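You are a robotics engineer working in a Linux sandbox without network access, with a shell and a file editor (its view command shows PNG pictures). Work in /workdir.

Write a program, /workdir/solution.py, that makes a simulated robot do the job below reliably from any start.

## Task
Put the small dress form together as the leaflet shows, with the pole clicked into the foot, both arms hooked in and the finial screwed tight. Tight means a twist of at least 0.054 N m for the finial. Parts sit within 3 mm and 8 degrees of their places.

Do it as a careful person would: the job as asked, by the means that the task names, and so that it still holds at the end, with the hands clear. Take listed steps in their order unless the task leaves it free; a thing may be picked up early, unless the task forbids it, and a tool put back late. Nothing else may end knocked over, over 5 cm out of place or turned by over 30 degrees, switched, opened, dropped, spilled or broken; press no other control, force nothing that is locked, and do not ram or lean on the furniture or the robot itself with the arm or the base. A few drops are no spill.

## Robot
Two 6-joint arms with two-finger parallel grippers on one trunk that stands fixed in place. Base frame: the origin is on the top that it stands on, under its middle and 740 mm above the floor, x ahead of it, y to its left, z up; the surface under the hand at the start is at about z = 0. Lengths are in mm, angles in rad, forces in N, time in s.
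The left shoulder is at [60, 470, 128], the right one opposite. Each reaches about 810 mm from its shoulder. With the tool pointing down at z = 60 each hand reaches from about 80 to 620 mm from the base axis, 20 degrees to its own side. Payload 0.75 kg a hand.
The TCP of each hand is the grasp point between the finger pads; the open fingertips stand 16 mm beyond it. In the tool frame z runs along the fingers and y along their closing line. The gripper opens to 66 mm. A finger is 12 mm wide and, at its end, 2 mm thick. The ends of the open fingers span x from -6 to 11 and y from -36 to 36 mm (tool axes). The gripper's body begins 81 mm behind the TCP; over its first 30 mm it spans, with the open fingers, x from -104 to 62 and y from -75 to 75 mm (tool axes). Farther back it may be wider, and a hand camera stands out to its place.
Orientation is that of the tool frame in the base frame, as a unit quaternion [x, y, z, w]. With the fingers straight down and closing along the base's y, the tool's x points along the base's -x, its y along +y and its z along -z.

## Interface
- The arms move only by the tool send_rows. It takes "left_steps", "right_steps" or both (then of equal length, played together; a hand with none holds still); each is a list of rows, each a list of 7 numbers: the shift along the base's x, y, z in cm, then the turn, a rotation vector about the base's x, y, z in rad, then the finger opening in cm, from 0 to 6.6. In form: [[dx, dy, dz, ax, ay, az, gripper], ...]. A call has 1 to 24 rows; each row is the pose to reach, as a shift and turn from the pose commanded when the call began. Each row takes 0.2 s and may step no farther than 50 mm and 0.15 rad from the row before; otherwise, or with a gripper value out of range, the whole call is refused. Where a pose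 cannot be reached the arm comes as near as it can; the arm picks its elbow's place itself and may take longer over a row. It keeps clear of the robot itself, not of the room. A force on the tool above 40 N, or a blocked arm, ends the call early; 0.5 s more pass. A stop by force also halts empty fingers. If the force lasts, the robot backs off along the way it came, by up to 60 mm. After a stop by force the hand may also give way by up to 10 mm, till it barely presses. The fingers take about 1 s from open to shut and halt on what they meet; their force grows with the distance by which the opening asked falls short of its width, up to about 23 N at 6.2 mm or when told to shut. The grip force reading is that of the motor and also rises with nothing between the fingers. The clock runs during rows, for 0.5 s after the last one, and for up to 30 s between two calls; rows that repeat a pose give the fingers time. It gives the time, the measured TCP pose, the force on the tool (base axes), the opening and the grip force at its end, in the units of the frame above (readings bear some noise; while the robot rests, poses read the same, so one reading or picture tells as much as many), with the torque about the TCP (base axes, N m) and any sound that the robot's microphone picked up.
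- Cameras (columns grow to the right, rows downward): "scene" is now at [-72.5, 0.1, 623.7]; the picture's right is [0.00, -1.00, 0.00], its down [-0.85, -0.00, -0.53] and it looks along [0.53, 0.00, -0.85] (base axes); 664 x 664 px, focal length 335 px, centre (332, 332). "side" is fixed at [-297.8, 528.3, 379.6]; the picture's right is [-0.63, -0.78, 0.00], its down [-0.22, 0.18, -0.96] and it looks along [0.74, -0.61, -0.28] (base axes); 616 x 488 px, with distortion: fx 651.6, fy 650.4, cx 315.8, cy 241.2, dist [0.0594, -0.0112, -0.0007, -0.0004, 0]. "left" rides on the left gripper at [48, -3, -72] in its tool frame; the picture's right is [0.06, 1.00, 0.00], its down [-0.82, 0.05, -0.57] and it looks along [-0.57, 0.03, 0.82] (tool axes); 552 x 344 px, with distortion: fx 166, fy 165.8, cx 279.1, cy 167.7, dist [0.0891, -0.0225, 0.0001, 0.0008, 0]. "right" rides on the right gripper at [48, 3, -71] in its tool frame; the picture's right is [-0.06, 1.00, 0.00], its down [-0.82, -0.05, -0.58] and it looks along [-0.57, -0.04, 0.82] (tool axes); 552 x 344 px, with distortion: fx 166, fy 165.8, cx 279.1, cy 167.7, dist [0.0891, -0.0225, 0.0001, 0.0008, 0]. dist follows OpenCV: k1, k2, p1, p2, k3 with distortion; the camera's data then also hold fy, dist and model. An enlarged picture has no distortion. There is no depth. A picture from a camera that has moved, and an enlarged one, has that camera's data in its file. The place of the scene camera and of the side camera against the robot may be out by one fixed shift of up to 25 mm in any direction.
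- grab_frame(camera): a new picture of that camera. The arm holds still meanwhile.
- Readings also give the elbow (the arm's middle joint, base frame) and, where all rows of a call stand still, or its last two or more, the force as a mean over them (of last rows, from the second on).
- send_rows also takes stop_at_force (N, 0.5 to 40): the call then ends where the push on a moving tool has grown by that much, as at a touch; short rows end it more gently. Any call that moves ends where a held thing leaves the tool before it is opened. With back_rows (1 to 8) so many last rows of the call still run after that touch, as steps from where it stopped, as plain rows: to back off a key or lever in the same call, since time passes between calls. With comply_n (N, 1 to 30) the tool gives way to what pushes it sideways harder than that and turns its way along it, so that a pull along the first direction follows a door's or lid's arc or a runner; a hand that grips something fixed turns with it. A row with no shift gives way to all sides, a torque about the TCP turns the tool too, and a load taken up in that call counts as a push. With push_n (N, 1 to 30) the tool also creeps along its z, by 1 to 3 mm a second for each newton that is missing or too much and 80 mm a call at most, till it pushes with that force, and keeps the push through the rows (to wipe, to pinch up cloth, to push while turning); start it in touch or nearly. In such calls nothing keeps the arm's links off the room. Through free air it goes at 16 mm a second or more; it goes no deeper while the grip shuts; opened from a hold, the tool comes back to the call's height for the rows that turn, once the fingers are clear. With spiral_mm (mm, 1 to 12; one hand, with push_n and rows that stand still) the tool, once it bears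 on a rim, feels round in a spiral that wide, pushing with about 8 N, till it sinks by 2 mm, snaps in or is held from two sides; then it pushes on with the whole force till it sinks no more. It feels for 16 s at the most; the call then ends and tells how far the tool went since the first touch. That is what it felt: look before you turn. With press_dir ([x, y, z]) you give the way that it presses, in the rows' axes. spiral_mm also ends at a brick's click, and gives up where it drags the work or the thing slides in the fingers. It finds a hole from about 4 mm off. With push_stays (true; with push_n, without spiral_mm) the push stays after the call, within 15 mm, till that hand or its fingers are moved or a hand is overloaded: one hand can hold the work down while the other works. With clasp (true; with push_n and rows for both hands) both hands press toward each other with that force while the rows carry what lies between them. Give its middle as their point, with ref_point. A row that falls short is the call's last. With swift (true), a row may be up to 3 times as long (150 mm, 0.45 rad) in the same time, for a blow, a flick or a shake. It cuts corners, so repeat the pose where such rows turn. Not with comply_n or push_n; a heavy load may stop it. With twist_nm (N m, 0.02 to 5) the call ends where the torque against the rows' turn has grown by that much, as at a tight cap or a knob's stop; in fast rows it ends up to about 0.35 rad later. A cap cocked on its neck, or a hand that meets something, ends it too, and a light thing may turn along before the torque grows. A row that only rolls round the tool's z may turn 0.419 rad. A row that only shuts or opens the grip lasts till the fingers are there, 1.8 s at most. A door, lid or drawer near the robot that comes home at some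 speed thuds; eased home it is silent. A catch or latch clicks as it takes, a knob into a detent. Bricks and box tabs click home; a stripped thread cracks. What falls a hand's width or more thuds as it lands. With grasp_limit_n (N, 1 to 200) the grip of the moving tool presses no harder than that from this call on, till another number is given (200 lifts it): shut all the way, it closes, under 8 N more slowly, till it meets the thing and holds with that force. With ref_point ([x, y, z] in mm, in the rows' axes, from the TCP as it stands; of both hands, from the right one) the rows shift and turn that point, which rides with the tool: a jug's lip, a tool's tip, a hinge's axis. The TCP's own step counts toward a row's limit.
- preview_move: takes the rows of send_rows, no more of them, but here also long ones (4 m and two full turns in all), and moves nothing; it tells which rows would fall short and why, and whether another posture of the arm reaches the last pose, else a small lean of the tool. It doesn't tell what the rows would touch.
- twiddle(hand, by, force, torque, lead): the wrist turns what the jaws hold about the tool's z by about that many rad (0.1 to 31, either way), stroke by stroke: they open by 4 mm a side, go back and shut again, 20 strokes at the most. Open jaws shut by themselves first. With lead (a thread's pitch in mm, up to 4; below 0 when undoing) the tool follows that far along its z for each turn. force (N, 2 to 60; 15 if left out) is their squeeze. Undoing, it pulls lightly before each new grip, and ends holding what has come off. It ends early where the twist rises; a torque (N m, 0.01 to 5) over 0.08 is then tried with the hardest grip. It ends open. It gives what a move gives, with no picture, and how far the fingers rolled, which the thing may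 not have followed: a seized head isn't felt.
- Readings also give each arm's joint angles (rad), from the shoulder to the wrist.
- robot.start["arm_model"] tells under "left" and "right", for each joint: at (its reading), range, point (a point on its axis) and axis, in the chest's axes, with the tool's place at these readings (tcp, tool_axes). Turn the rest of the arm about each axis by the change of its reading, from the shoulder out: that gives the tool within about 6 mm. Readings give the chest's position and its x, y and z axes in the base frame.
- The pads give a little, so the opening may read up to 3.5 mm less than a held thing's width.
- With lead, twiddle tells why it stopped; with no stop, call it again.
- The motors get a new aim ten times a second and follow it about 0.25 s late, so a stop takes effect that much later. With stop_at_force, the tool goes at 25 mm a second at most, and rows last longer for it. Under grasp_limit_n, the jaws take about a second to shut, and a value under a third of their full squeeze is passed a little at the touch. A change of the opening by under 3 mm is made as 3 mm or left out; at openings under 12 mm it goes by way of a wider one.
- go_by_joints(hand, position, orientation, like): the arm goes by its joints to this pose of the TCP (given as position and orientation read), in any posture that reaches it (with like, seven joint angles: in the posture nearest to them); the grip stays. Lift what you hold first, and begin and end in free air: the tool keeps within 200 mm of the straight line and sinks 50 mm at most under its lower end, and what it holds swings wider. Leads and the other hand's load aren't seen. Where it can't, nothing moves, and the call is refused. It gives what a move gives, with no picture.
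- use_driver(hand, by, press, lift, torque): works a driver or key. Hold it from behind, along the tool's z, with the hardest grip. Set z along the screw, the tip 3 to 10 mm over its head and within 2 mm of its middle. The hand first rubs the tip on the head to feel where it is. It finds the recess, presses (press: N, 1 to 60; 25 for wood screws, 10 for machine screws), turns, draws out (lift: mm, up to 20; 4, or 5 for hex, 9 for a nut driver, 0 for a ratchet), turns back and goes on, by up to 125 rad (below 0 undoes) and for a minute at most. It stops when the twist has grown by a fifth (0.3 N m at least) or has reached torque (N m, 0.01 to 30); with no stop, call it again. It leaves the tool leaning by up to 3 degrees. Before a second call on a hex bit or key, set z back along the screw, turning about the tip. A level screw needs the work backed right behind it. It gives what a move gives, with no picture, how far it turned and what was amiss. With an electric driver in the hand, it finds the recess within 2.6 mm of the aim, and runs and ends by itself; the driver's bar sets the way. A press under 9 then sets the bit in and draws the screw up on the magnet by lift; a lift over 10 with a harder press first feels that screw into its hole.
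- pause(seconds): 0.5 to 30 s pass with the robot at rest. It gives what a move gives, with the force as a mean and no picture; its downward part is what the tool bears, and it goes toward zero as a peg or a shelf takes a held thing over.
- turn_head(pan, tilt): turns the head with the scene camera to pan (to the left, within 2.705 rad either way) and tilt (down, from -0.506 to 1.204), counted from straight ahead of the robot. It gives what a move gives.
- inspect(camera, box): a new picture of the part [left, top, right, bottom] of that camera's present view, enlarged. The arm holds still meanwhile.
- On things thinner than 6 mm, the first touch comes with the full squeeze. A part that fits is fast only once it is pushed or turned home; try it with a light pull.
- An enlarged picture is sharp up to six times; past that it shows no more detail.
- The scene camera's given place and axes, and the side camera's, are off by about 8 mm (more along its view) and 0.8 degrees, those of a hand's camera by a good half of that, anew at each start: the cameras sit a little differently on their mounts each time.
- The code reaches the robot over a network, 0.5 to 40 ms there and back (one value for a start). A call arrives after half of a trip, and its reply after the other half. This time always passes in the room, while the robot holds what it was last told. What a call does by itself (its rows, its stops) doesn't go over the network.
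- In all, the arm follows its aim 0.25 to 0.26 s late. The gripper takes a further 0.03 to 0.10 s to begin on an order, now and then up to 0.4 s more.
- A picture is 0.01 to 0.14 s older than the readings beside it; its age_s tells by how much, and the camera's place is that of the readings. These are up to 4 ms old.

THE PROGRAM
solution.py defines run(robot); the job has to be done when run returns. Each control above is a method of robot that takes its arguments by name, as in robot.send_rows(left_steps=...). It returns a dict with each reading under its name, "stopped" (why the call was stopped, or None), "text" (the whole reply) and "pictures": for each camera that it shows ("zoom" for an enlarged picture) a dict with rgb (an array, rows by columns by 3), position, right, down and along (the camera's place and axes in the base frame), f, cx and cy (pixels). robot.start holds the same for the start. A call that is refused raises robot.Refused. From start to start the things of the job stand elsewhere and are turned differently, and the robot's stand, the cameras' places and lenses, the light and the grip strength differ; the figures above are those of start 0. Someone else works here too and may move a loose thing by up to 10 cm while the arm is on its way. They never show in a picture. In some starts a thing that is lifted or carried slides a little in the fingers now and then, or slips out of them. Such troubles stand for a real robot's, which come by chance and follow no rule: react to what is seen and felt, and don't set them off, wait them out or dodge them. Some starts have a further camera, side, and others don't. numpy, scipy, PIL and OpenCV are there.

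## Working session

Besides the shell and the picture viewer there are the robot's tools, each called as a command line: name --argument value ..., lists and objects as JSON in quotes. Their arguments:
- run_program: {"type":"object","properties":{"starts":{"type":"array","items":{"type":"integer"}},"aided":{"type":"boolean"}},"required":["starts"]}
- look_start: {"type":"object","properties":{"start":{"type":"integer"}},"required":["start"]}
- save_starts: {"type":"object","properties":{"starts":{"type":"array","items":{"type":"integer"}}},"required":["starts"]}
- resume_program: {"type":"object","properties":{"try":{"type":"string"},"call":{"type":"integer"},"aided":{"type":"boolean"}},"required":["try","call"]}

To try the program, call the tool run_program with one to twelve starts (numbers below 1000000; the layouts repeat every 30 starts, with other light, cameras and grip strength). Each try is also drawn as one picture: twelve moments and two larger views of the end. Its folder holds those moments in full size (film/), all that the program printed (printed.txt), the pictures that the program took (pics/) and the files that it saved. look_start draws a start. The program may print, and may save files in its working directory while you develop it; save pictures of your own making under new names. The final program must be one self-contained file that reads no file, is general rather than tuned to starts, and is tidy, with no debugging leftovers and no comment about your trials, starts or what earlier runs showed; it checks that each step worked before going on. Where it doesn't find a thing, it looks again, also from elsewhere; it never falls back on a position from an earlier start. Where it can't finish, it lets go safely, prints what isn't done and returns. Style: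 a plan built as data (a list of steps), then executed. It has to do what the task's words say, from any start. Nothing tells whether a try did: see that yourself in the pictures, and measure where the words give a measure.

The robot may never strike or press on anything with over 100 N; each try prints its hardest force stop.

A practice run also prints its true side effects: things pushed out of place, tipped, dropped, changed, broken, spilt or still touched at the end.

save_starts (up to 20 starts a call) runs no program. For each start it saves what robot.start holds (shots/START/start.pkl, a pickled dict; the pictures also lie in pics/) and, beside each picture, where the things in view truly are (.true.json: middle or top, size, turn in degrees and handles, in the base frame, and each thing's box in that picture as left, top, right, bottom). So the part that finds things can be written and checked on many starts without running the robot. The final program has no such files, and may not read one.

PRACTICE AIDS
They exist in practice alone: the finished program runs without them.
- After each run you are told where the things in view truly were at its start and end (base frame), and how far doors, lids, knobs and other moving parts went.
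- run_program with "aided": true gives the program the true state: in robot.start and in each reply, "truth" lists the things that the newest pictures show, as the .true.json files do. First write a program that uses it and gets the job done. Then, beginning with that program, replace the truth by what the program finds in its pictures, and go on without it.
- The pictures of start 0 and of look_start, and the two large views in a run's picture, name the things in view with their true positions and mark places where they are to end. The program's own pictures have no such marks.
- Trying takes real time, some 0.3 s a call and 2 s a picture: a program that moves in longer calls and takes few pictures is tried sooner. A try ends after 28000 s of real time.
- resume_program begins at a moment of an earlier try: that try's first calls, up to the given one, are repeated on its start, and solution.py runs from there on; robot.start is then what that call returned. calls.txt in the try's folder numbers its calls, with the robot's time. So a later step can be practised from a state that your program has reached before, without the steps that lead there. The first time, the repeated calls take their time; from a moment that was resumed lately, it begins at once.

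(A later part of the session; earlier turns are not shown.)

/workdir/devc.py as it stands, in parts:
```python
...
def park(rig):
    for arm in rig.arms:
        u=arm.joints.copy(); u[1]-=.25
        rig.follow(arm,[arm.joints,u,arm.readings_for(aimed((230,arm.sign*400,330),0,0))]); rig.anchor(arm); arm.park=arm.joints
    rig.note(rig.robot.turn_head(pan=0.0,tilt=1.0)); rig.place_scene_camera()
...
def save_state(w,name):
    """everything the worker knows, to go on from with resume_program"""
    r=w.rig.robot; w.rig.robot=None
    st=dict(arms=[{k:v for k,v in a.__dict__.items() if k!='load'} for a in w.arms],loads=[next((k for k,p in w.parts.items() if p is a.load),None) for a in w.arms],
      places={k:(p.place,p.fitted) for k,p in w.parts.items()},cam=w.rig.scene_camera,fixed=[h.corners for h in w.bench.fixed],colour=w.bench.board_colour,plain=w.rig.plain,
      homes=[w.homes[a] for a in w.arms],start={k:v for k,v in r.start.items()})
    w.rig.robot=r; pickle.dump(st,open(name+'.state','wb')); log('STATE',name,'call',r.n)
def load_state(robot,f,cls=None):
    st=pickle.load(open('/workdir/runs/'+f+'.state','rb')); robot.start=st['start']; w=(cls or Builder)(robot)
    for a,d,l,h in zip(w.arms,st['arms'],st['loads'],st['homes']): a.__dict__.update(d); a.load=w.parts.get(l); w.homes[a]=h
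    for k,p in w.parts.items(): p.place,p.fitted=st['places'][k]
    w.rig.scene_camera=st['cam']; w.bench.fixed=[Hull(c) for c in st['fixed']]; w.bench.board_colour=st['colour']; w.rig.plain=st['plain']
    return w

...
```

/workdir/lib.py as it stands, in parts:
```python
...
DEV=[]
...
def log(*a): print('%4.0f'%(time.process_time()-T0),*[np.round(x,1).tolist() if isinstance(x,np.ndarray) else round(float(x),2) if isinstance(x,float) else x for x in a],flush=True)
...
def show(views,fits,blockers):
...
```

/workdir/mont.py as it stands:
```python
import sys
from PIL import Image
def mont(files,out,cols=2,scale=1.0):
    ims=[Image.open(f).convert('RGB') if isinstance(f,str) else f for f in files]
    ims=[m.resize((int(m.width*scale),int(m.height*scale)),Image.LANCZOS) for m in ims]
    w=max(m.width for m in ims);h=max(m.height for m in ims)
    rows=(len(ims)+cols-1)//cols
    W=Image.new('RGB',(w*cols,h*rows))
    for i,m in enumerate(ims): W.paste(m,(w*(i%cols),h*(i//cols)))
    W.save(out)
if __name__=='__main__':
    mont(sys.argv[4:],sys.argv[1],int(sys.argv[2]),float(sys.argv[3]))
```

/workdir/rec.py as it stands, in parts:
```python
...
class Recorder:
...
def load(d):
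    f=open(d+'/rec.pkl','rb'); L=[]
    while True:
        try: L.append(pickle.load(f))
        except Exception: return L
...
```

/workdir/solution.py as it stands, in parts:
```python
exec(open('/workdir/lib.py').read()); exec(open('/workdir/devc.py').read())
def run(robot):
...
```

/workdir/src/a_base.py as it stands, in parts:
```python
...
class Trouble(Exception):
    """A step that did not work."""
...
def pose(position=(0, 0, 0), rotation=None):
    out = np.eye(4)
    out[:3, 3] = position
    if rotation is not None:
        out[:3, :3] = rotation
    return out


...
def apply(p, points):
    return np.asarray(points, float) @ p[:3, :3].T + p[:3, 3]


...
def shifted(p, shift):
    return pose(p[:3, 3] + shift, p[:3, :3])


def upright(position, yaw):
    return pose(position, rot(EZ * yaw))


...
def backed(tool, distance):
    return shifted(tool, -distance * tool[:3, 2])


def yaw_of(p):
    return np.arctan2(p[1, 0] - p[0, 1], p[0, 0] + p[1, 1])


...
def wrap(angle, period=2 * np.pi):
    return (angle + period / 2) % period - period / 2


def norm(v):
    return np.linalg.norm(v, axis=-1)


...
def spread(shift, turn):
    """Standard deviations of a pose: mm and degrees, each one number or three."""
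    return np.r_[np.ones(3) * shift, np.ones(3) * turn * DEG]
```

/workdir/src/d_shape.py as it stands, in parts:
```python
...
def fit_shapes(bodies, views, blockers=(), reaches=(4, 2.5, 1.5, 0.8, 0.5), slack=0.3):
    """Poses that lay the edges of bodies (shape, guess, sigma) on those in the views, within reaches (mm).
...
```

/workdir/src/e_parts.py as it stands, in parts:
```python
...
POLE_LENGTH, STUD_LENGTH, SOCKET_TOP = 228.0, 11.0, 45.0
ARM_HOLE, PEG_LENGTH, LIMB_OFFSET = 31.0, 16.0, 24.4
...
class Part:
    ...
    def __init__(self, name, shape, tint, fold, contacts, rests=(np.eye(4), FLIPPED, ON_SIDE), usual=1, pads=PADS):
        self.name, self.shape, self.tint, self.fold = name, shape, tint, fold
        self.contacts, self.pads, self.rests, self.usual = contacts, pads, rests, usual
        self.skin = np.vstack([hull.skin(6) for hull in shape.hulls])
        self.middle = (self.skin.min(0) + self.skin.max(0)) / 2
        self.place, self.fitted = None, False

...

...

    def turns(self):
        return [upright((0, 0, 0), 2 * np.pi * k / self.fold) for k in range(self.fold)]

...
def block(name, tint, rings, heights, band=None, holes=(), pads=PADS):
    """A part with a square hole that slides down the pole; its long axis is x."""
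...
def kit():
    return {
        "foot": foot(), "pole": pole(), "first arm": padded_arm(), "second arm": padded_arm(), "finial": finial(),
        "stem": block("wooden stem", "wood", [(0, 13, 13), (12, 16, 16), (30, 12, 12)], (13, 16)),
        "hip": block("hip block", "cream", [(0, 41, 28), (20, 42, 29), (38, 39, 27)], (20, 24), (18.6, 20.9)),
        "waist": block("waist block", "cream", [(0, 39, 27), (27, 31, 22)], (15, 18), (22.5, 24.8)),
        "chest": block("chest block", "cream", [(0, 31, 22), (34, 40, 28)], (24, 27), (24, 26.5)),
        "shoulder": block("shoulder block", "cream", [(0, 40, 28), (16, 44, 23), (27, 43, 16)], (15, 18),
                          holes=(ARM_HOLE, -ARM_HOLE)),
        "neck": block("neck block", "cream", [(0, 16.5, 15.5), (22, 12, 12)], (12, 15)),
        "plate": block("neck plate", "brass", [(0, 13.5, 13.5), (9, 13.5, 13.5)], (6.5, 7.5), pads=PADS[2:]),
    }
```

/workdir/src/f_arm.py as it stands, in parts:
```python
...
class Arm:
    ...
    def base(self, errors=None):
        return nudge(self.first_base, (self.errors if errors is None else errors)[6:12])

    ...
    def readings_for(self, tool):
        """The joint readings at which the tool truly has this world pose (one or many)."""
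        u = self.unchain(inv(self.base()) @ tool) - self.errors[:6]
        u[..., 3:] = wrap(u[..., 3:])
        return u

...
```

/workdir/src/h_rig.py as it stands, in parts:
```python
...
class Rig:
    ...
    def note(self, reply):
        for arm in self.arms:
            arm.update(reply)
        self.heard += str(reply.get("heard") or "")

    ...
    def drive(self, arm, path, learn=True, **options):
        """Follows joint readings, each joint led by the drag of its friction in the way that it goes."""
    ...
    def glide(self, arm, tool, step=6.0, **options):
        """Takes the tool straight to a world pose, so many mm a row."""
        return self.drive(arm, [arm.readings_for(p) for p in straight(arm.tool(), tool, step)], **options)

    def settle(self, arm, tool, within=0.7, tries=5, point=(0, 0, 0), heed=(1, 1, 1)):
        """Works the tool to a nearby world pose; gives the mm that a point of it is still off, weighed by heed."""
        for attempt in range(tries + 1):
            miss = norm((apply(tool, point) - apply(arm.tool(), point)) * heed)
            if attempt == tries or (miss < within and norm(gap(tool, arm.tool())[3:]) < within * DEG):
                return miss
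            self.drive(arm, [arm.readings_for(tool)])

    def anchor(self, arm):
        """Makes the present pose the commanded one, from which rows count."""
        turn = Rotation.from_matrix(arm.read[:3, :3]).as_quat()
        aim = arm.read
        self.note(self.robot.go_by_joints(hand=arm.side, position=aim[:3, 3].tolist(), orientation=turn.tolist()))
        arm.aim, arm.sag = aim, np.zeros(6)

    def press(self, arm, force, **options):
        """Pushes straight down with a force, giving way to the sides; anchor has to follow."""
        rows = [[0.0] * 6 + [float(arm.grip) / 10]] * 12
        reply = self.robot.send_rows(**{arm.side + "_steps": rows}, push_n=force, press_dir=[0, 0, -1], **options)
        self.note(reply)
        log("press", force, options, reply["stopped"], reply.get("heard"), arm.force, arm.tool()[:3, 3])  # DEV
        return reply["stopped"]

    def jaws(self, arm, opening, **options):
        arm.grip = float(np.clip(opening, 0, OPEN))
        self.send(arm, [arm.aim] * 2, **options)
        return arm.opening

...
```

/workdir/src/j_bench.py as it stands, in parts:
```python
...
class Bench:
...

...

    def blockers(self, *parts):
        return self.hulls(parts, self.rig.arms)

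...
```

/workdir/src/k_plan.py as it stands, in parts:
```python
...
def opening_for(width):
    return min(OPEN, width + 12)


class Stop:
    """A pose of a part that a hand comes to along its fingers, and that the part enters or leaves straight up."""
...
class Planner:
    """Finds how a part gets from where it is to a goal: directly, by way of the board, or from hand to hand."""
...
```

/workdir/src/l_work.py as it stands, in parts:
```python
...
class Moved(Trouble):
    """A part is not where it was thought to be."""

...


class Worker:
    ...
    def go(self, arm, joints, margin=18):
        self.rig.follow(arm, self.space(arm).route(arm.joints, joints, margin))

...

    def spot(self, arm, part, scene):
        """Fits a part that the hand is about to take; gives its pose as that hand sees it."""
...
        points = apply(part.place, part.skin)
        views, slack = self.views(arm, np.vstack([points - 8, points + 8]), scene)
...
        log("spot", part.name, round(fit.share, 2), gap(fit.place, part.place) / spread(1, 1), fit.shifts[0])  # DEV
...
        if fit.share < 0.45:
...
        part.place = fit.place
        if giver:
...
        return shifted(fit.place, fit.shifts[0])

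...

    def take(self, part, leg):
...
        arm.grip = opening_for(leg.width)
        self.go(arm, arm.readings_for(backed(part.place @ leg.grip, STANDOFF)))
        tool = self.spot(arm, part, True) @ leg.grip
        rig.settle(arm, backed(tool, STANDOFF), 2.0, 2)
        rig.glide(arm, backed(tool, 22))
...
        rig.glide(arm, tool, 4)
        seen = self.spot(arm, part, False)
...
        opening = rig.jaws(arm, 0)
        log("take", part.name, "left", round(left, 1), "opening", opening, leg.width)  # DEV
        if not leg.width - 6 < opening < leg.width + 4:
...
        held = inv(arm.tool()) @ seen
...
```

```bash
cd /workdir && python - <<'EOF'
s=open('src/l_work.py').read()
a=s.index('    def spot(self')
s=s[:a]+'''    def spot(self, arm, part, scene):
        """Fits a part that the hand is about to take; gives its pose as that hand sees it."""
        giver = self.holder(part)
        points = apply(part.place, part.skin)
        views, slack = self.views(arm, np.vstack([points - 8, points + 8]), scene)
        sigma = spread(2, 3) if giver else spread([2, 2, 1], [2, 2, 4])
        sigma = sigma if scene else spread([1, 1, 0.3], 1)
        blockers = self.bench.blockers(part)
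        fit = fit_shapes([(part.shape, part.place, sigma)], views, blockers, slack=slack)[0]
        log("spot", part.name, round(fit.share, 2), gap(fit.place, part.place) / spread(1, 1), fit.shifts[0])  # DEV
        show(views, [(part, fit)], blockers)  # DEV
        if fit.share < 0.45:
            raise Moved(f"the {part.name} is not where it was", part)
        part.place = fit.place
        if giver:
            giver.held = inv(giver.tool()) @ part.place
        return shifted(fit.place, fit.shifts[0])

    def holder(self, part):
        return next((arm for arm in self.arms if arm.load is part), None)

    def take(self, part, leg):
        """Takes a part from where it lies or from the other hand."""
        arm, rig, giver = leg.arm, self.rig, self.holder(part)
        arm.grip = opening_for(leg.width)
        self.go(arm, arm.readings_for(backed(part.place @ leg.grip, STANDOFF)))
        tool = self.spot(arm, part, True) @ leg.grip
        rig.settle(arm, backed(tool, STANDOFF), 2.0, 2)
        rig.glide(arm, backed(tool, 22))
        rig.settle(arm, backed(tool, 22), 1.5, 3)
        rig.glide(arm, tool, 4)
        seen = self.spot(arm, part, False)
        left = rig.settle(arm, seen @ leg.grip, 1.2, 4)
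        opening = rig.jaws(arm, 0)
        log("take", part.name, "left", round(left, 1), "opening", opening, leg.width)  # DEV
        if not leg.width - 6 < opening < leg.width + 4:
            raise Moved(f"the fingers did not get the {part.name}", part)
        held = inv(arm.tool()) @ seen
        if part.name == "pole":
            held = pose(held[:3, 3] - 0 * EY, held[:3, :3])
            centre, closing = apply(held, leg.grip[:3, 3]), held[:3, :3] @ leg.grip[:3, 1]
            held = pose(centre, rot(np.cross(closing, EY))) @ pose(-centre) @ held
        if giver:
            self.let_go(giver)
        arm.load, arm.held = part, shifted(held, -EY * apply(held, leg.grip[:3, 3])[1])
        if giver:
            self.park(giver)
        else:
            rig.glide(arm, shifted(arm.tool(), 45 * EZ), 5)
        self.regard(arm, reach=8)

    def regard(self, arm, base=None, near=None, reach=4):
        """Measures how the hand holds its load and, near some points, where the base for it stands."""
        part = arm.load
        points = apply(part.place, part.skin)
        views, slack = self.views(arm, points if near is None else near)
        things = [(part, part.doubt(reach / 1.6))] + ([(base, base.doubt(2, standing=True))] if base else [])
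        blockers = self.bench.blockers(part, base)
        reaches = [r for r in (8, 6, 4, 2.5, 1.5, 0.8, 0.5) if r <= reach]
        fits = fit_shapes([(thing.shape, thing.place, sigma) for thing, sigma in things], views, blockers, reaches, slack)
        for (thing, _), fit in zip(things, fits):  # DEV
            log("regard", thing.name, round(fit.share, 2), gap(fit.place, thing.place) / spread(1, 1), fit.sigma / spread(1, 1), fit.shifts[0])  # DEV
        show(views, [(t, f) for (t, _), f in zip(things, fits)], blockers)  # DEV
        if fits[0].share < 0.35:
            raise Moved(f"the {part.name} is not in the hand as it was", part)
        part.place, arm.held = fits[0].place, inv(arm.tool()) @ fits[0].place
        if base:
            if fits[1].share < 0.35:
                raise Moved(f"the {base.name} is not where it was", base)
            self.bench.move(base, fits[1].place)

    def let_go(self, arm):
        arm.load = None
        self.rig.jaws(arm, opening_for(arm.opening))
        self.rig.glide(arm, backed(arm.tool(), STANDOFF), 5)

    def sink(self, arm, place, heights):
        """Lowers the load through some heights over a pose till it is held up; gives the height that it has then."""
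        tool = place @ inv(arm.held)
        for height in heights:
            stopped = self.rig.glide(arm, shifted(tool, height * EZ), 4, learn=False)
            reached = arm.load.place[2, 3] - place[2, 3]
            log("sink", height, gap(arm.load.place, place) / spread(1, 1), arm.force, stopped)  # DEV
            if stopped or reached > height + 6.5:
                break
        return reached

    def ease(self, arm):
        """Takes the pressure off the load."""
        self.rig.drive(arm, [arm.joints], learn=False)

    def put_down(self, leg):
        arm, place = leg.arm, leg.stop.place
        self.go(arm, arm.readings_for(shifted(place, 35 * EZ) @ inv(arm.held)))
        self.regard(arm)
        self.rig.settle(arm, shifted(place, 15 * EZ) @ inv(arm.held), 1.5, 3)
        if self.sink(arm, place, (3, -4)) > 2:
            self.sink(arm, place, (-10,))
        self.ease(arm)
        part = arm.load
        self.let_go(arm)
        self.spot(arm, part, True)

    def fetch(self, part, goals):
        """Gets a part into a hand in a way that suits one of the goals; gives the last leg."""
        for _ in range(3):
            legs = Planner(self.bench, part, goals).legs()
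            log("plan", part.name, [(l.arm.side, l.stop.kind, l.width, (l.stop.place @ l.grip)[:3, 2].round(2).tolist()) for l in legs])  # DEV
            for leg in legs:
                if not self.rig.other(leg.arm).load:
                    self.park(self.rig.other(leg.arm))
                self.take(part, leg)
                if leg.stop.kind == "goal":
                    return leg
                if leg.stop.kind == "air":
                    self.go(leg.arm, leg.arm.readings_for(leg.stop.place @ leg.grip))
                else:
                    self.put_down(leg)
        raise Trouble(f"the {part.name} could not be brought into a good grip")
'''
s=s.replace('''            held = pose(held[:3, 3] - 0 * EY, held[:3, :3])
''','')
s=s.replace('''    """A part is not where it was thought to be."""
''','''    """A part is not where it was thought to be."""

    def __init__(self, message, part):
        super().__init__(message)
        self.part = part
''')
open('src/l_work.py','w').write(s)

s=open('src/e_parts.py').read()
s=s.replace('''    def turns(self):''','''    def doubt(self, shift, standing=False):
        """How far a fit may move the part: as one that stands, or as one that is held."""
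        if standing:
            return spread([shift, shift, 0.4], [0.3, 0.3, 0.3 if self.name == "pole" else 1.5])
        return spread(shift, [1.2 * shift, 1.2 * shift, 0.4 if self.name == "pole" else 1.2 * shift])

    def turns(self):''')
s=s.replace("self.place, self.fitted = None, False","self.place, self.fitted = None, False")
open('src/e_parts.py','w').write(s)

s=open('src/j_bench.py').read()
s=s.replace('''    def blockers(self''','''    def move(self, part, place):
        """Notes a new pose; the parts that are fitted together shift as one."""
        shift = (apply(place, part.middle) - part.centre()) * (1, 1, 0)
        for other in self.parts.values():
            if part.fitted and other.fitted:
                other.place = shifted(other.place, shift)
        part.place = place

    def blockers(self''')
open('src/j_bench.py','w').write(s)
EOF
cat > src/m_build.py <<'EOF'
# ---------------------------------------------------------------- putting the form together

SOCKET_FLOOR = 15.0
STACK = ("stem", "hip", "waist", "chest", "shoulder", "neck", "plate", "finial")


class Builder(Worker):
    """The steps of the leaflet."""

    def seats(self, key):
        """The poses in which a part of the stack sits right on the pole."""
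        foot, part = self.parts["foot"], self.parts[key]
        height = foot.place[2, 3] + SOCKET_TOP + sum(self.parts[k].height for k in STACK[:STACK.index(key)])
        yaw = np.pi / 2 + wrap(yaw_of(foot.place), np.pi / 2)
        return [upright((*self.parts["pole"].centre()[:2], height), yaw) @ turn for turn in part.turns()]

    def line_up(self, arm, base, seat, height, nose, within):
        """Brings the nose (a point) of the load to a height over its seat (a pose in the frame of base)."""
        for round_ in range(5):
            tip = apply(shifted(base.place @ seat, height * EZ), nose)
            self.regard(arm, base, tip + box((-32, 32), (-32, 32), (-30, 45)).corners, 6 if round_ == 0 else 2.5)
            place = shifted(base.place @ seat, height * EZ)
            miss = apply(place, nose) - apply(arm.load.place, nose)
            if round_ and norm(miss * (1, 1, 0.15)) < within and norm(gap(place, arm.load.place)[3:]) < 1.2 * DEG:
                break
            aim = shifted(place, EZ * (4 if norm(miss[:2]) > 3 else 0))
            left = self.rig.settle(arm, aim @ inv(arm.held), 0.8 * within, 6, apply(arm.held, nose), (1, 1, 0.15))
            log("line up", round_, miss, left)  # DEV

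    def join(self, leg, base, mouth, nose, within, probes):
        """Lines the load up and lowers it from the height at which it meets base; probes are the first depths."""
        arm = leg.arm
        seat = inv(base.place) @ leg.stop.place
        self.go(arm, arm.readings_for(shifted(leg.stop.place, (mouth + 16) * EZ) @ inv(arm.held)))
        for attempt in range(6):
            self.line_up(arm, base, seat, mouth + 5, nose, within)
            place = base.place @ seat
            heights = [mouth - depth for depth in probes]
            height = self.sink(arm, place, [*heights, *np.arange(heights[-1] - 25, 5, -25), -4])
            if height < 3 or height < mouth - probes[0] and self.sink(arm, place, (-10,)) < 3:
                return
            self.ease(arm)
            self.rig.glide(arm, shifted(arm.tool(), (mouth + 7 - height) * EZ), 5)
        raise Trouble(f"the {arm.load.name} does not go in")

    def confirm(self, arm, part, seat):
        """Looks whether a part that was let go sits at its seat."""
        points = apply(seat, part.skin)
        views, slack = self.views(arm, np.vstack([points - 10, points + 10]))
        blockers = self.bench.blockers(part)
        fit = fit_shapes([(part.shape, seat, spread([1, 1, 2], [1, 1, 3]))], views, blockers, slack=slack)[0]
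        miss = gap(fit.place, seat)
        log("confirm", part.name, round(fit.share, 2), miss / spread(1, 1))  # DEV
        show(views, [(part, fit)], blockers)  # DEV
        if fit.share < 0.45 or norm(miss[:3]) > 2.5 or norm(miss[3:]) > 7 * DEG:
            raise Moved(f"the {part.name} does not sit right", part)
        part.place, part.fitted = fit.place, True

    def set_pole(self):
        pole, foot = self.parts["pole"], self.parts["foot"]
        foot.fitted = True
        depth = SOCKET_TOP - SOCKET_FLOOR - 1
        seats = [foot.place @ pose((SOCKET_FLOOR + 1) * EZ) @ turn for turn in pole.turns()]
        leg = self.fetch(pole, [Stop(seat, depth + 15, "goal") for seat in seats])
        arm = leg.arm
        self.join(leg, foot, depth, np.zeros(3), 0.4, (12, 20))
        self.rig.heard = ""
        for force in (14, 20, 25, 30):
            if "snap" not in self.rig.heard:
                self.rig.press(arm, force, comply_n=2)
        self.rig.anchor(arm)
        log("anchored", arm.force, arm.tool()[:3, 3])  # DEV
        self.let_go(arm)
        if "snap" not in self.rig.heard:
            raise Moved("the pole did not click", pole)
        self.confirm(arm, pole, foot.place @ pose(SOCKET_FLOOR * EZ))

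    def thread(self, key):
        """Slides a block down the pole."""
        part, pole = self.parts[key], self.parts["pole"]
        seats = self.seats(key)
        mouth = pole.place[2, 3] + POLE_LENGTH - seats[0][2, 3]
        leg = self.fetch(part, [Stop(seat, mouth + 10, "goal") for seat in seats])
        self.join(leg, pole, mouth, np.zeros(3), 0.8, (10, 22) if mouth > 30 else (10,))
        self.ease(leg.arm)
        self.let_go(leg.arm)
        self.confirm(leg.arm, part, min(self.seats(key), key=lambda seat: norm(gap(seat, leg.stop.place)[3:])))

    def hook(self, key):
        """Hooks a padded arm into a free hole of the shoulder block."""
        part, shoulder = self.parts[key], self.parts["shoulder"]
        seats = [shoulder.place @ turn @ pose((-ARM_HOLE, 0, shoulder.height)) for turn in shoulder.turns()]
        hooked = [p.place for p in self.parts.values() if p.fitted and p.name == part.name]
        seats = [seat for seat in seats if all(norm(gap(seat, place)[:3]) > 20 for place in hooked)]
        leg = self.fetch(part, [Stop(seat, PEG_LENGTH + 12, "goal") for seat in seats])
        seat = inv(shoulder.place) @ leg.stop.place
        self.join(leg, shoulder, PEG_LENGTH, -PEG_LENGTH * EZ, 0.5, (10,))
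        self.ease(leg.arm)
        self.let_go(leg.arm)
        self.confirm(leg.arm, part, shoulder.place @ seat)
EOF
python - <<'EOF'
s=open('/workdir/devc.py').read()
s=s.replace("w=(cls or Worker)(robot)","w=(cls or Builder)(robot)")
s+='''
def tr(robot,foot,*names): return [(t['name'][:8],(np.array(t['centre'])-foot).tolist(),t['tilt'],t['yaw']) for t in robot.last.get('truth',[]) if any(n in t['name'] for n in names)]
def resume(robot,f):
    now=robot.start; robot=Recorder(robot); w=load_state(robot,f); w.rig.note(now); return robot,w
'''
open('/workdir/devc.py','w').write(s)
EOF
cat > exp9.py <<'EOF'
exec(open('/workdir/lib.py').read()); exec(open('/workdir/devc.py').read())
def run(robot):
    robot,w=resume(robot,'016_start0/ready'); foot=np.array((380,-40,0))
    w.set_pole(); log(tr(robot,foot,'pole','foot')); save_state(w,'pole')
    for k in STACK[:5]:
        w.thread(k); log(tr(robot,foot,k,'foot')); save_state(w,k)
EOF
cp exp9.py solution.py
```

```text
(no output)
```

resume_program --try "016_start0" --call 72 --aided true

```text
start 0: the program crashed; ended at 431 s after 216 calls; force stops 0; side effects: form waist is still touched; picture: runs/022_start0/film.png
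truly, at the start (base frame, mm): wooden stem middle [264.0, -187.0, 24.0], turned -42.0 degrees; hip block middle [299.0, 101.0, 28.0], turned -6.0 degrees; waist block middle [415.0, -185.0, 23.0], turned -173.0 degrees; chest block middle [374.0, -325.0, 26.0], turned -173.0 degrees; shoulder block middle [427.0, 264.0, 23.0], turned -36.0 degrees; neck block middle [147.0, -103.0, 11.0], turned -35.0 degrees; neck plate middle [258.0, 272.0, 14.0], turned -148.0 degrees; padded arm middle [280.0, -42.0, 17.0], turned 0.0 degrees; padded arm middle [466.0, -38.0, 17.0], turned -180.0 degrees; square pole middle [485.0, 95.0, 123.0], turned -90.0 degrees; finial middle [418.0, 115.0, 22.0], turned -101.0 degrees; dress form foot middle [380.0, -40.0, 32.0], turned -90.0 degrees; brown project board middle [470.0, -40.0, 19.0], turned -90.0 degrees; leaflet middle [634.0, -40.0, 142.0], turned -90.0 degrees
truly, at the end (base frame, mm): wooden stem middle [381.0, -40.0, 69.0], turned 90.0 degrees; hip block middle [381.0, -39.0, 103.0], turned -90.0 degrees; waist block middle [382.0, -36.0, 270.0], turned -91.0 degrees; chest block middle [374.0, -325.0, 26.0], turned -173.0 degrees; shoulder block middle [427.0, 264.0, 23.0], turned -36.0 degrees; neck block middle [147.0, -103.0, 11.0], turned -35.0 degrees; neck plate middle [258.0, 272.0, 14.0], turned -148.0 degrees; padded arm middle [280.0, -42.0, 17.0], turned 0.0 degrees; padded arm middle [466.0, -37.0, 17.0], turned -180.0 degrees; square pole middle [380.0, -39.0, 138.0], turned 180.0 degrees; finial middle [418.0, 115.0, 22.0], turned -101.0 degrees; dress form foot middle [380.0, -39.0, 32.0], turned -90.0 degrees; brown project board middle [470.0, -40.0, 19.0], turned -90.0 degrees; leaflet middle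 [634.0, -40.0, 142.0], turned -90.0 degrees
6, -0.3, -0.8, 0.1, 0.0, 0.4] [0.4, 0.2, 0.3, 0.1, 0.1, 0.3] [0.9, -0.1, -0.1]
   5 regard pole 0.81 [-1.0, 0.3, -0.2, 0.0, -0.2, -0.2] [0.6, 0.2, 0.3, 0.0, 0.2, 0.2] [0.9, -0.1, -0.1]
     [fit033]
   5 line up 1 [-2.3, 0.7, -1.5] 0.6
   5 regard waist block 0.87 [0.2, 0.2, 0.2, 0.0, -0.0, 0.0] [0.4, 0.2, 0.3, 0.1, 0.1, 0.3] [0.8, -0.3, -0.3]
   5 regard pole 0.82 [0.6, -0.0, -0.1, 0.0, -0.1, -0.0] [0.6, 0.2, 0.3, 0.0, 0.2, 0.2] [0.8, -0.3, -0.3]
     [fit034]
   5 line up 2 [0.1, -0.8, -0.3] 0.55
   5 regard waist block 0.86 [0.1, -0.1, -0.1, 0.0, -0.0, -0.0] [0.4, 0.2, 0.3, 0.1, 0.1, 0.3] [0.6, -0.3, -0.2]
   5 regard pole 0.82 [0.0, -0.0, -0.0, -0.0, 0.0, -0.0] [0.7, 0.2, 0.3, 0.0, 0.2, 0.2] [0.6, -0.3, -0.2]
     [fit035]
   5 sink 122.06 [-0.3, -0.4, 127.0, 0.3, -0.5, -0.2] [3.5, 1.7, 6.7] None
   5 sink 110.06 [-0.3, -0.2, 115.1, 0.4, -0.7, 0.0] [3.6, 2.2, 6.3] None
   5 sink 85.06 [0.1, -0.1, 90.7, 0.5, -0.5, -0.3] [3.4, 1.5, 6.7] None
   5 sink 60.06 [0.4, 0.0, 67.7, 0.5, -0.5, -0.0] [2.7, -0.5, 8.2] None
   5 sink -10 [0.7, 1.0, 4.2, 1.1, -0.5, -0.2] [-4.1, -7.2, 13.1] None
   5 regard waist block 0.87 [0.4, 0.3, -0.4, -0.7, -0.2, 0.1] [0.4, 0.2, 0.3, 0.2, 0.1, 0.5] [-0.4, -0.3, -0.2]
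   5 regard pole 0.77 [0.6, 0.1, 0.6, 0.0, 0.1, 0.1] [0.8, 0.2, 0.3, 0.0, 0.2, 0.2] [-0.4, -0.3, -0.2]
     [fit036]
   5 line up 0 [0.7, -0.1, 63.9] 0.61
   5 regard waist block 0.86 [-0.5, -0.6, 0.3, -0.1, 0.2, -0.3] [0.4, 0.2, 0.3, 0.1, 0.1, 0.3] [0.8, -0.1, -0.1]
   5 regard pole 0.8 [-0.8, 0.1, -0.4, -0.0, -0.1, -0.1] [0.7, 0.2, 0.3, 0.0, 0.2, 0.2] [0.8, -0.1, -0.1]
     [fit037]
   5 sink 122.06 [-0.4, 1.1, 126.6, 0.2, -0.3, -0.1] [3.3, 0.4, 7.3] None
   5 sink 110.06 [1.0, 2.2, 122.6, 1.4, -0.1, -0.3] [8.0, 3.8, 14.4] None
Traceback (most recent call last):
  File "solution.py", line 6, in run
    w.thread(k); log(tr(robot,foot,k,'foot')); save_state(w,k)
    ~~~~~~~~^^^
  File "/workdir/src/m_build.py", line 84, in thread
    self.join(leg, pole, mouth, np.zeros(3), 0.8, (10, 22) if mouth > 30 else (10,))
    ~~~~~~~~~^^^^^^^^^^^^^^^^^^^^^^^^^^^^^^^^^^^^^^^^^^^^^^^^^^^^^^^^^^^^^^^^^^^^^^^
  File "/workdir/src/m_build.py", line 44, in join
    raise Trouble(f"the {arm.load.name} does not go in")
<run_path>.Trouble: the waist block does not go in
```

```bash
cd /workdir && grep -v '\[fit' runs/022_start0/printed.txt | cut -c1-170 | head -150
```

```text
   1 plan pole [('left', 'goal', np.float64(9.0), [-0.0, -0.82, -0.57])]
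   1 spot pole 0.87 [0.6, -0.1, 0.2, -0.1, -0.2, 2.1] [0.3, 0.5, 0.2]
   1 spot pole 0.95 [0.0, 0.2, -0.0, -0.1, 0.7, 0.1] [0.1, 0.3, -0.0]
   1 take pole left 1.0 opening 8.3 9.0
   1 regard pole 0.6 [1.9, -0.3, -0.6, -0.9, 0.4, 0.1] [1.5, 0.5, 2.3, 0.2, 1.1, 0.4] [0.1, -0.2, -0.0]
   1 regard pole 0.41 [1.2, 1.7, -1.0, 1.3, 0.0, -0.5] [0.3, 0.2, 0.3, 0.1, 0.1, 0.3] [-1.5, -0.1, 1.7]
   1 regard foot 0.92 [0.5, -0.2, -0.8, -0.1, 0.1, -0.1] [0.2, 0.2, 0.2, 0.0, 0.0, 0.2] [-1.5, -0.1, 1.7]
   1 line up 0 [-0.3, -2.4, -12.8] 0.2
   1 regard pole 0.38 [0.1, -0.0, 0.8, -0.3, -0.0, -0.4] [0.2, 0.2, 0.3, 0.1, 0.1, 0.3] [-1.5, -0.5, 1.2]
   1 regard foot 0.92 [0.2, -0.0, -0.4, 0.0, 0.0, -0.1] [0.2, 0.2, 0.2, 0.0, 0.0, 0.2] [-1.5, -0.5, 1.2]
   1 sink 17.0 [-0.2, -0.5, 23.0, -0.5, -0.2, -0.0] [2.5, -0.7, 3.5] None
   1 sink 9.0 [-0.1, -0.6, 16.5, -0.6, -0.3, 0.1] [-6.4, 6.1, 6.7] None
   1 sink -10 [0.0, -2.2, 0.6, -1.0, -0.2, 0.3] [-1.7, 3.1, 8.5] None
   1 press 14 {'comply_n': 2} None snap [-0.5, 5.2, 14.8] [-0.1, 1.0, 95.2]
   1 anchored [-1.1, 2.1, 7.0] [-0.1, 0.9, 95.2]
   1 confirm pole 0.89 [-0.8, 0.0, 1.5, 0.1, 0.1, 1.0]
   1 [('square p', [0.0, 0.0, 138.0], 0, -180.0), ('dress fo', [0.0, 0.0, 32.0], 0, -90.0)]
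   1 STATE pole call 33
   2 plan wooden stem [('right', 'goal', np.float64(32.0), [0.0, 0.82, -0.57])]
   2 spot wooden stem 0.95 [-0.2, -0.6, -0.2, -0.0, 0.1, 0.6] [-0.1, -0.2, -0.3]
   2 spot wooden stem 0.99 [0.1, -0.0, -0.0, 0.5, 0.3, -0.1] [0.1, -0.0, -0.2]
   2 take wooden stem left 0.8 opening 30.2 32.0
   2 regard wooden stem 0.99 [-0.4, -0.5, -0.2, -0.3, -0.0, -3.9] [1.2, 1.2, 1.2, 0.4, 0.4, 3.9] [-0.0, -0.0, -0.0]
   2 regard wooden stem 0.96 [0.0, -0.6, -0.5, 0.1, 0.0, 3.3] [0.4, 0.2, 0.3, 0.1, 0.1, 0.7] [-0.0, 0.7, 0.5]
   2 regard pole 0.87 [0.3, 0.1, 0.2, 0.0, -0.2, -0.2] [0.6, 0.2, 0.3, 0.0, 0.1, 0.2] [-0.0, 0.7, 0.5]
   2 line up 0 [0.1, 1.2, -12.1] 0.16
   2 regard wooden stem 0.97 [-0.1, 0.2, 0.5, -0.0, 0.0, 0.2] [0.4, 0.2, 0.3, 0.2, 0.1, 0.7] [0.1, 0.6, -0.0]
   2 regard pole 0.8 [-0.1, 0.0, 0.1, -0.0, 0.0, -0.1] [0.5, 0.2, 0.3, 0.0, 0.1, 0.2] [0.1, 0.6, -0.0]
   2 sink 189.55 [-0.4, 0.5, 189.4, 0.2, 0.1, -0.1] [12.7, 8.7, 5.4] None
   2 sink 177.55 [-0.7, 0.9, 181.1, 0.6, -0.3, -0.0] [5.2, 4.8, 8.1] None
   2 sink 152.55 [-0.4, -0.3, 157.7, 0.5, -0.2, -0.2] [2.9, 1.3, 6.4] None
   2 sink 127.55 [-0.4, -0.5, 133.7, 0.5, -0.5, -0.1] [3.0, 2.8, 7.6] None
   2 sink 102.55 [-0.5, -0.5, 107.9, 0.4, -0.3, -0.3] [3.6, 1.4, 6.5] None
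   2 sink 77.55 [-0.1, -0.1, 83.0, 0.2, -0.3, -0.3] [3.8, 1.3, 7.2] None
   2 sink 52.55 [-0.2, -0.4, 57.4, 0.2, -0.4, -0.0] [2.5, 1.9, 6.0] None
   2 sink 27.55 [0.1, 0.1, 33.3, 0.3, -0.3, -0.2] [2.7, 1.8, 6.7] None
   2 sink -4 [0.4, 0.0, 1.3, 0.3, -0.4, -0.2] [3.5, 1.1, 6.5] None
   2 confirm wooden stem 0.87 [0.2, 0.1, 1.3, 0.0, -0.1, -0.4]
   2 [('wooden s', [0.0, 0.0, 69.0], 0, 90.0), ('dress fo', [0.0, 0.0, 32.0], 0, -90.0)]
   2 STATE stem call 75
   2 plan hip block [('left', 'goal', np.float64(58.0), [-0.0, -0.82, -0.57])]
   3 spot hip block 0.89 [0.0, -0.1, 0.2, -0.0, 0.2, 0.1] [0.8, 0.3, -0.9]
   3 spot hip block 0.88 [0.3, 0.1, -0.1, 0.0, 0.4, -0.1] [0.5, 0.2, -1.0]
   3 take hip block left 1.0 opening 56.4 58.0
   3 regard hip block 0.96 [0.6, -0.3, 0.2, -0.2, -0.1, -0.2] [0.7, 0.2, 0.9, 0.1, 0.1, 0.4] [0.1, 0.1, -0.3]
   3 regard hip block 0.91 [0.5, 0.1, -0.5, -0.4, -0.1, 0.2] [0.3, 0.2, 0.2, 0.1, 0.1, 0.2] [-0.3, 0.0, 0.5]
   3 regard pole 0.86 [-0.4, -0.0, 0.2, -0.0, -0.0, -0.1] [0.8, 0.2, 0.3, 0.0, 0.2, 0.2] [-0.3, 0.0, 0.5]
   3 line up 0 [-0.2, -1.2, -15.1] 0.61
   3 regard hip block 0.93 [-0.3, 0.1, 0.1, 0.1, 0.1, 0.2] [0.4, 0.2, 0.3, 0.1, 0.1, 0.2] [-0.1, -0.3, 0.3]
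   3 regard pole 0.85 [-0.7, 0.1, 0.0, 0.0, 0.1, -0.1] [0.8, 0.2, 0.4, 0.0, 0.2, 0.2] [-0.1, -0.3, 0.3]
   3 sink 159.82 [0.3, -0.1, 160.2, 0.2, 0.1, 0.1] [10.3, -11.2, 4.1] None
   3 sink 147.82 [0.7, -0.4, 157.8, -0.9, -0.2, 0.5] [11.9, -12.4, 10.4] None
   3 sink -10 [0.5, -0.7, 1.7, -1.0, -0.1, 0.5] [-0.2, 6.0, 12.5] None
   3 confirm hip block 0.92 [-0.3, -0.1, 2.3, 0.2, 0.0, 0.4]
   3 [('hip bloc', [0.0, 0.0, 103.0], 0, -90.0), ('dress fo', [0.0, 0.0, 32.0], 0, -90.0)]
   3 STATE hip call 107
   3 plan waist block [('right', 'goal', np.float64(54.0), [0.0, 0.82, -0.57])]
   3 spot waist block 0.91 [-0.6, 0.2, 0.7, 0.1, 0.4, -0.3] [0.2, -1.2, -1.2]
   3 spot waist block 0.8 [0.1, -0.5, -0.1, -0.1, -0.1, 0.2] [0.2, -0.7, -0.9]
   3 take waist block left 0.4 opening 49.1 54.0
   3 regard waist block 0.83 [1.0, 0.3, 0.7, 0.0, -0.1, -0.4] [0.8, 0.3, 0.8, 0.1, 0.2, 0.5] [-0.7, -0.7, -0.5]
   4 regard waist block 0.89 [-0.9, -0.8, 0.3, 0.2, 0.1, 0.0] [0.4, 0.2, 0.3, 0.1, 0.1, 0.3] [1.4, -0.1, -0.7]
   4 regard pole 0.85 [-0.4, 0.1, -0.9, 0.0, -0.1, -0.2] [0.6, 0.2, 0.3, 0.0, 0.1, 0.2] [1.4, -0.1, -0.7]
   4 line up 0 [0.3, 2.0, -13.0] 0.55
   4 regard waist block 0.87 [0.8, 0.2, -0.8, -0.1, 0.0, -0.2] [0.4, 0.2, 0.3, 0.1, 0.1, 0.3] [0.7, -0.2, 0.1]
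   4 regard pole 0.86 [0.9, -0.2, 0.0, -0.0, -0.1, 0.1] [0.7, 0.2, 0.4, 0.0, 0.2, 0.2] [0.7, -0.2, 0.1]
   4 sink 122.06 [0.7, 1.0, 122.9, 0.3, -0.1, -0.0] [4.0, 2.1, 7.6] None
   4 sink 110.06 [0.9, 3.2, 122.1, 1.7, -0.1, -0.3] [9.3, 4.1, 18.1] None
   4 regard waist block 0.87 [0.3, -0.9, -0.1, -3.1, 0.1, -0.1] [0.4, 0.2, 0.3, 0.1, 0.1, 0.3] [0.3, 0.1, 0.1]
   4 regard pole 0.88 [0.3, 0.0, 0.1, -0.0, 0.0, 0.1] [0.7, 0.2, 0.4, 0.0, 0.2, 0.2] [0.3, 0.1, 0.1]
   4 line up 0 [-1.6, -2.9, 1.2] 0.56
   4 regard waist block 0.88 [-0.5, 0.1, 0.5, -0.0, -0.0, 0.0] [0.4, 0.2, 0.3, 0.1, 0.1, 0.3] [0.8, -0.1, -0.4]
   4 regard pole 0.81 [-0.1, 0.0, -0.4, -0.0, -0.1, 0.0] [0.6, 0.2, 0.3, 0.0, 0.2, 0.2] [0.8, -0.1, -0.4]
   4 line up 1 [0.5, -0.5, -3.6] 0.5
   4 regard waist block 0.88 [0.4, 0.1, -0.2, 0.1, -0.0, 0.0] [0.4, 0.2, 0.3, 0.1, 0.1, 0.3] [0.4, -0.1, -0.2]
   4 regard pole 0.84 [0.0, -0.0, 0.1, 0.0, 0.1, -0.0] [0.7, 0.2, 0.4, 0.0, 0.2, 0.2] [0.4, -0.1, -0.2]
   4 sink 122.06 [0.3, -0.3, 123.0, 0.2, -0.4, -0.0] [5.4, 4.2, 6.9] None
   4 sink 110.06 [0.3, 0.1, 113.9, 0.4, -0.6, -0.4] [3.5, 1.7, 6.5] None
   4 sink 85.06 [0.7, 0.6, 92.8, 0.7, -0.3, -0.5] [-2.9, -1.6, 7.0] None
   4 sink -10 [0.6, 0.5, 3.9, 1.1, -0.2, -0.8] [-3.4, -5.3, 14.0] None
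   4 regard waist block 0.87 [-0.8, 0.1, 0.7, -1.2, 0.0, -0.5] [0.6, 0.2, 0.6, 0.2, 0.1, 0.4] [-0.8, 0.6, 0.4]
   4 regard pole 0.89 [0.6, 0.1, 0.3, 0.1, 0.1, -0.0] [0.7, 0.3, 0.3, 0.1, 0.1, 0.2] [-0.8, 0.6, 0.4]
   4 line up 0 [2.2, 0.1, 94.4] 0.38
   4 regard waist block 0.87 [0.2, -0.2, -0.8, 0.1, 0.1, 0.3] [0.4, 0.2, 0.3, 0.1, 0.1, 0.3] [1.0, -0.3, -0.2]
   4 regard pole 0.83 [-1.2, 0.0, -0.3, -0.1, -0.0, -0.0] [0.6, 0.2, 0.3, 0.0, 0.1, 0.2] [1.0, -0.3, -0.2]
   4 line up 1 [-1.5, 0.6, -1.9] 0.63
   4 regard waist block 0.86 [0.5, -0.2, -0.1, -0.0, -0.0, 0.0] [0.4, 0.2, 0.3, 0.1, 0.1, 0.3] [0.5, -0.1, -0.1]
   4 regard pole 0.84 [0.3, -0.0, -0.2, -0.0, -0.1, -0.0] [0.7, 0.2, 0.3, 0.0, 0.2, 0.2] [0.5, -0.1, -0.1]
   4 sink 122.06 [-0.2, 0.5, 125.9, 0.3, -0.2, 0.2] [4.2, 2.9, 6.9] None
   4 sink 110.06 [0.8, 0.1, 113.9, 0.4, -0.3, -0.1] [3.1, 1.1, 8.3] None
   4 sink 85.06 [0.7, 0.3, 90.0, 0.2, -0.4, 0.0] [3.0, -0.1, 7.4] None
   4 sink 60.06 [0.7, 0.2, 65.2, 0.6, -0.2, -0.1] [3.2, 0.1, 7.4] None
   4 sink 35.06 [0.7, -0.1, 40.0, 0.4, -0.4, -0.2] [3.3, -0.3, 7.1] None
   4 sink 10.06 [0.7, 0.3, 15.8, 0.3, -0.5, -0.1] [-0.7, -2.3, 7.6] None
   4 sink -4 [0.9, 0.7, 9.0, 1.1, -0.6, -0.3] [-2.0, -3.2, 12.3] None
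   4 sink -10 [0.8, 1.8, 4.2, 1.4, -0.3, -0.2] [0.3, -4.0, 14.0] None
   5 regard waist block 0.88 [-0.1, -0.1, 0.0, -0.4, -0.1, -0.1] [0.4, 0.2, 0.4, 0.1, 0.1, 0.3] [0.6, -0.2, -0.2]
   5 regard pole 0.85 [0.1, 0.2, 0.0, 0.0, 0.0, 0.0] [0.8, 0.2, 0.4, 0.1, 0.2, 0.2] [0.6, -0.2, -0.2]
   5 line up 0 [-0.9, -0.9, 6.9] 0.47
   5 regard waist block 0.86 [0.1, 0.1, -0.3, 0.1, 0.1, 0.1] [0.4, 0.2, 0.3, 0.1, 0.1, 0.3] [0.4, -0.3, 0.1]
   5 regard pole 0.87 [0.3, -0.0, 0.2, -0.0, -0.0, 0.0] [0.7, 0.2, 0.4, 0.0, 0.2, 0.2] [0.4, -0.3, 0.1]
   5 sink 122.06 [-0.7, 0.2, 123.3, 0.3, -0.2, 0.1] [5.3, 3.7, 7.5] None
   5 sink 110.06 [0.2, -0.4, 115.8, 0.5, -0.4, -0.3] [1.1, 0.7, 5.9] None
   5 sink 85.06 [0.3, 0.5, 92.2, 0.7, -0.6, -0.3] [2.8, 0.8, 7.7] None
   5 sink -10 [0.6, 0.6, 3.5, 1.2, -0.5, -0.2] [-0.8, -4.8, 12.3] None
   5 regard waist block 0.86 [-1.1, -0.0, 1.0, -0.8, 0.0, -0.5] [0.6, 0.2, 0.5, 0.2, 0.1, 0.4] [-0.6, 0.1, 0.3]
   5 regard pole 0.87 [0.2, 0.1, 0.2, -0.0, 0.2, 0.0] [0.7, 0.3, 0.3, 0.1, 0.1, 0.2] [-0.6, 0.1, 0.3]
   5 line up 0 [1.4, -0.7, 90.6] 0.48
   5 regard waist block 0.87 [0.6, -0.3, -0.8, 0.1, 0.0, 0.4] [0.4, 0.2, 0.3, 0.1, 0.1, 0.3] [0.9, -0.1, -0.1]
   5 regard pole 0.81 [-1.0, 0.3, -0.2, 0.0, -0.2, -0.2] [0.6, 0.2, 0.3, 0.0, 0.2, 0.2] [0.9, -0.1, -0.1]
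   5 line up 1 [-2.3, 0.7, -1.5] 0.6
   5 regard waist block 0.87 [0.2, 0.2, 0.2, 0.0, -0.0, 0.0] [0.4, 0.2, 0.3, 0.1, 0.1, 0.3] [0.8, -0.3, -0.3]
   5 regard pole 0.82 [0.6, -0.0, -0.1, 0.0, -0.1, -0.0] [0.6, 0.2, 0.3, 0.0, 0.2, 0.2] [0.8, -0.3, -0.3]
   5 line up 2 [0.1, -0.8, -0.3] 0.55
   5 regard waist block 0.86 [0.1, -0.1, -0.1, 0.0, -0.0, -0.0] [0.4, 0.2, 0.3, 0.1, 0.1, 0.3] [0.6, -0.3, -0.2]
   5 regard pole 0.82 [0.0, -0.0, -0.0, -0.0, 0.0, -0.0] [0.7, 0.2, 0.3, 0.0, 0.2, 0.2] [0.6, -0.3, -0.2]
   5 sink 122.06 [-0.3, -0.4, 127.0, 0.3, -0.5, -0.2] [3.5, 1.7, 6.7] None
   5 sink 110.06 [-0.3, -0.2, 115.1, 0.4, -0.7, 0.0] [3.6, 2.2, 6.3] None
   5 sink 85.06 [0.1, -0.1, 90.7, 0.5, -0.5, -0.3] [3.4, 1.5, 6.7] None
   5 sink 60.06 [0.4, 0.0, 67.7, 0.5, -0.5, -0.0] [2.7, -0.5, 8.2] None
   5 sink -10 [0.7, 1.0, 4.2, 1.1, -0.5, -0.2] [-4.1, -7.2, 13.1] None
   5 regard waist block 0.87 [0.4, 0.3, -0.4, -0.7, -0.2, 0.1] [0.4, 0.2, 0.3, 0.2, 0.1, 0.5] [-0.4, -0.3, -0.2]
   5 regard pole 0.77 [0.6, 0.1, 0.6, 0.0, 0.1, 0.1] [0.8, 0.2, 0.3, 0.0, 0.2, 0.2] [-0.4, -0.3, -0.2]
   5 line up 0 [0.7, -0.1, 63.9] 0.61
   5 regard waist block 0.86 [-0.5, -0.6, 0.3, -0.1, 0.2, -0.3] [0.4, 0.2, 0.3, 0.1, 0.1, 0.3] [0.8, -0.1, -0.1]
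   5 regard pole 0.8 [-0.8, 0.1, -0.4, -0.0, -0.1, -0.1] [0.7, 0.2, 0.3, 0.0, 0.2, 0.2] [0.8, -0.1, -0.1]
   5 sink 122.06 [-0.4, 1.1, 126.6, 0.2, -0.3, -0.1] [3.3, 0.4, 7.3] None
   5 sink 110.06 [1.0, 2.2, 122.6, 1.4, -0.1, -0.3] [8.0, 3.8, 14.4] None
Traceback (most recent call last):
  File "solution.py", line 6, in run
    w.thread(k); log(tr(robot,foot,k,'foot')); save_state(w,k)
    ~~~~~~~~^^^
  File "/workdir/src/m_build.py", line 84, in thread
    self.join(leg, pole, mouth, np.zeros(3), 0.8, (10, 22) if mouth > 30 else (10,))
    ~~~~~~~~~^^^^^^^^^^^^^^^^^^^^^^^^^^^^^^^^^^^^^^^^^^^^^^^^^^^^^^^^^^^^^^^^^^^^^^^
  File "/workdir/src/m_build.py", line 44, in join
    raise Trouble(f"the {arm.load.name} does not go in")
<run_path>.Trouble: the waist block does not go in
```

View /workdir/runs/022_start0/film.png

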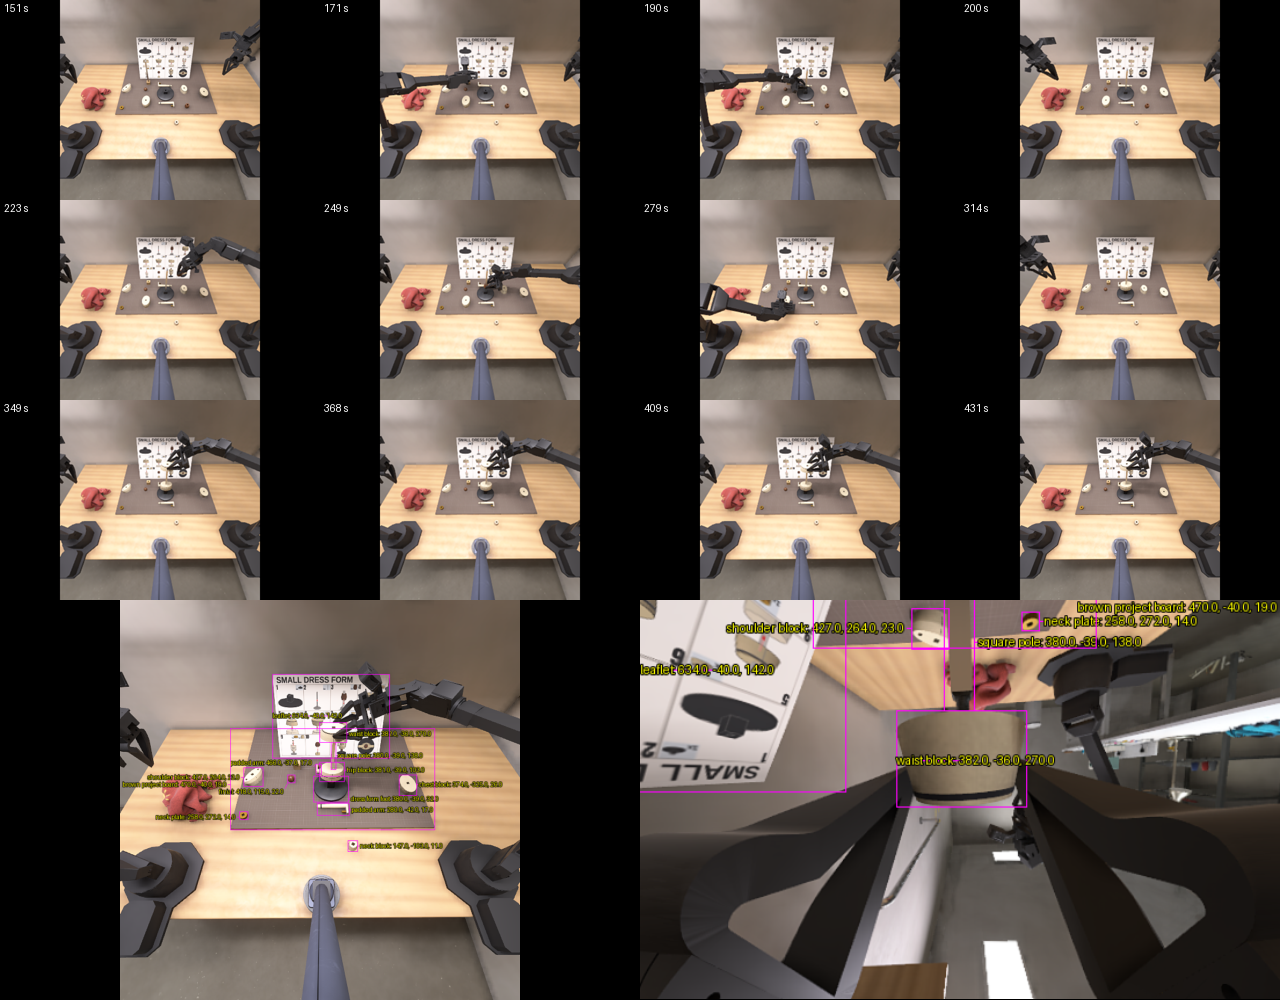

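```bash
cd /workdir && python mont.py m1.png 1 1 runs/022_start0/fit003.jpg runs/022_start0/fit005.jpg && python -c "
from PIL import Image; print(Image.open('/workdir/m1.png').size)"
```

```text
(1328, 1328)
```

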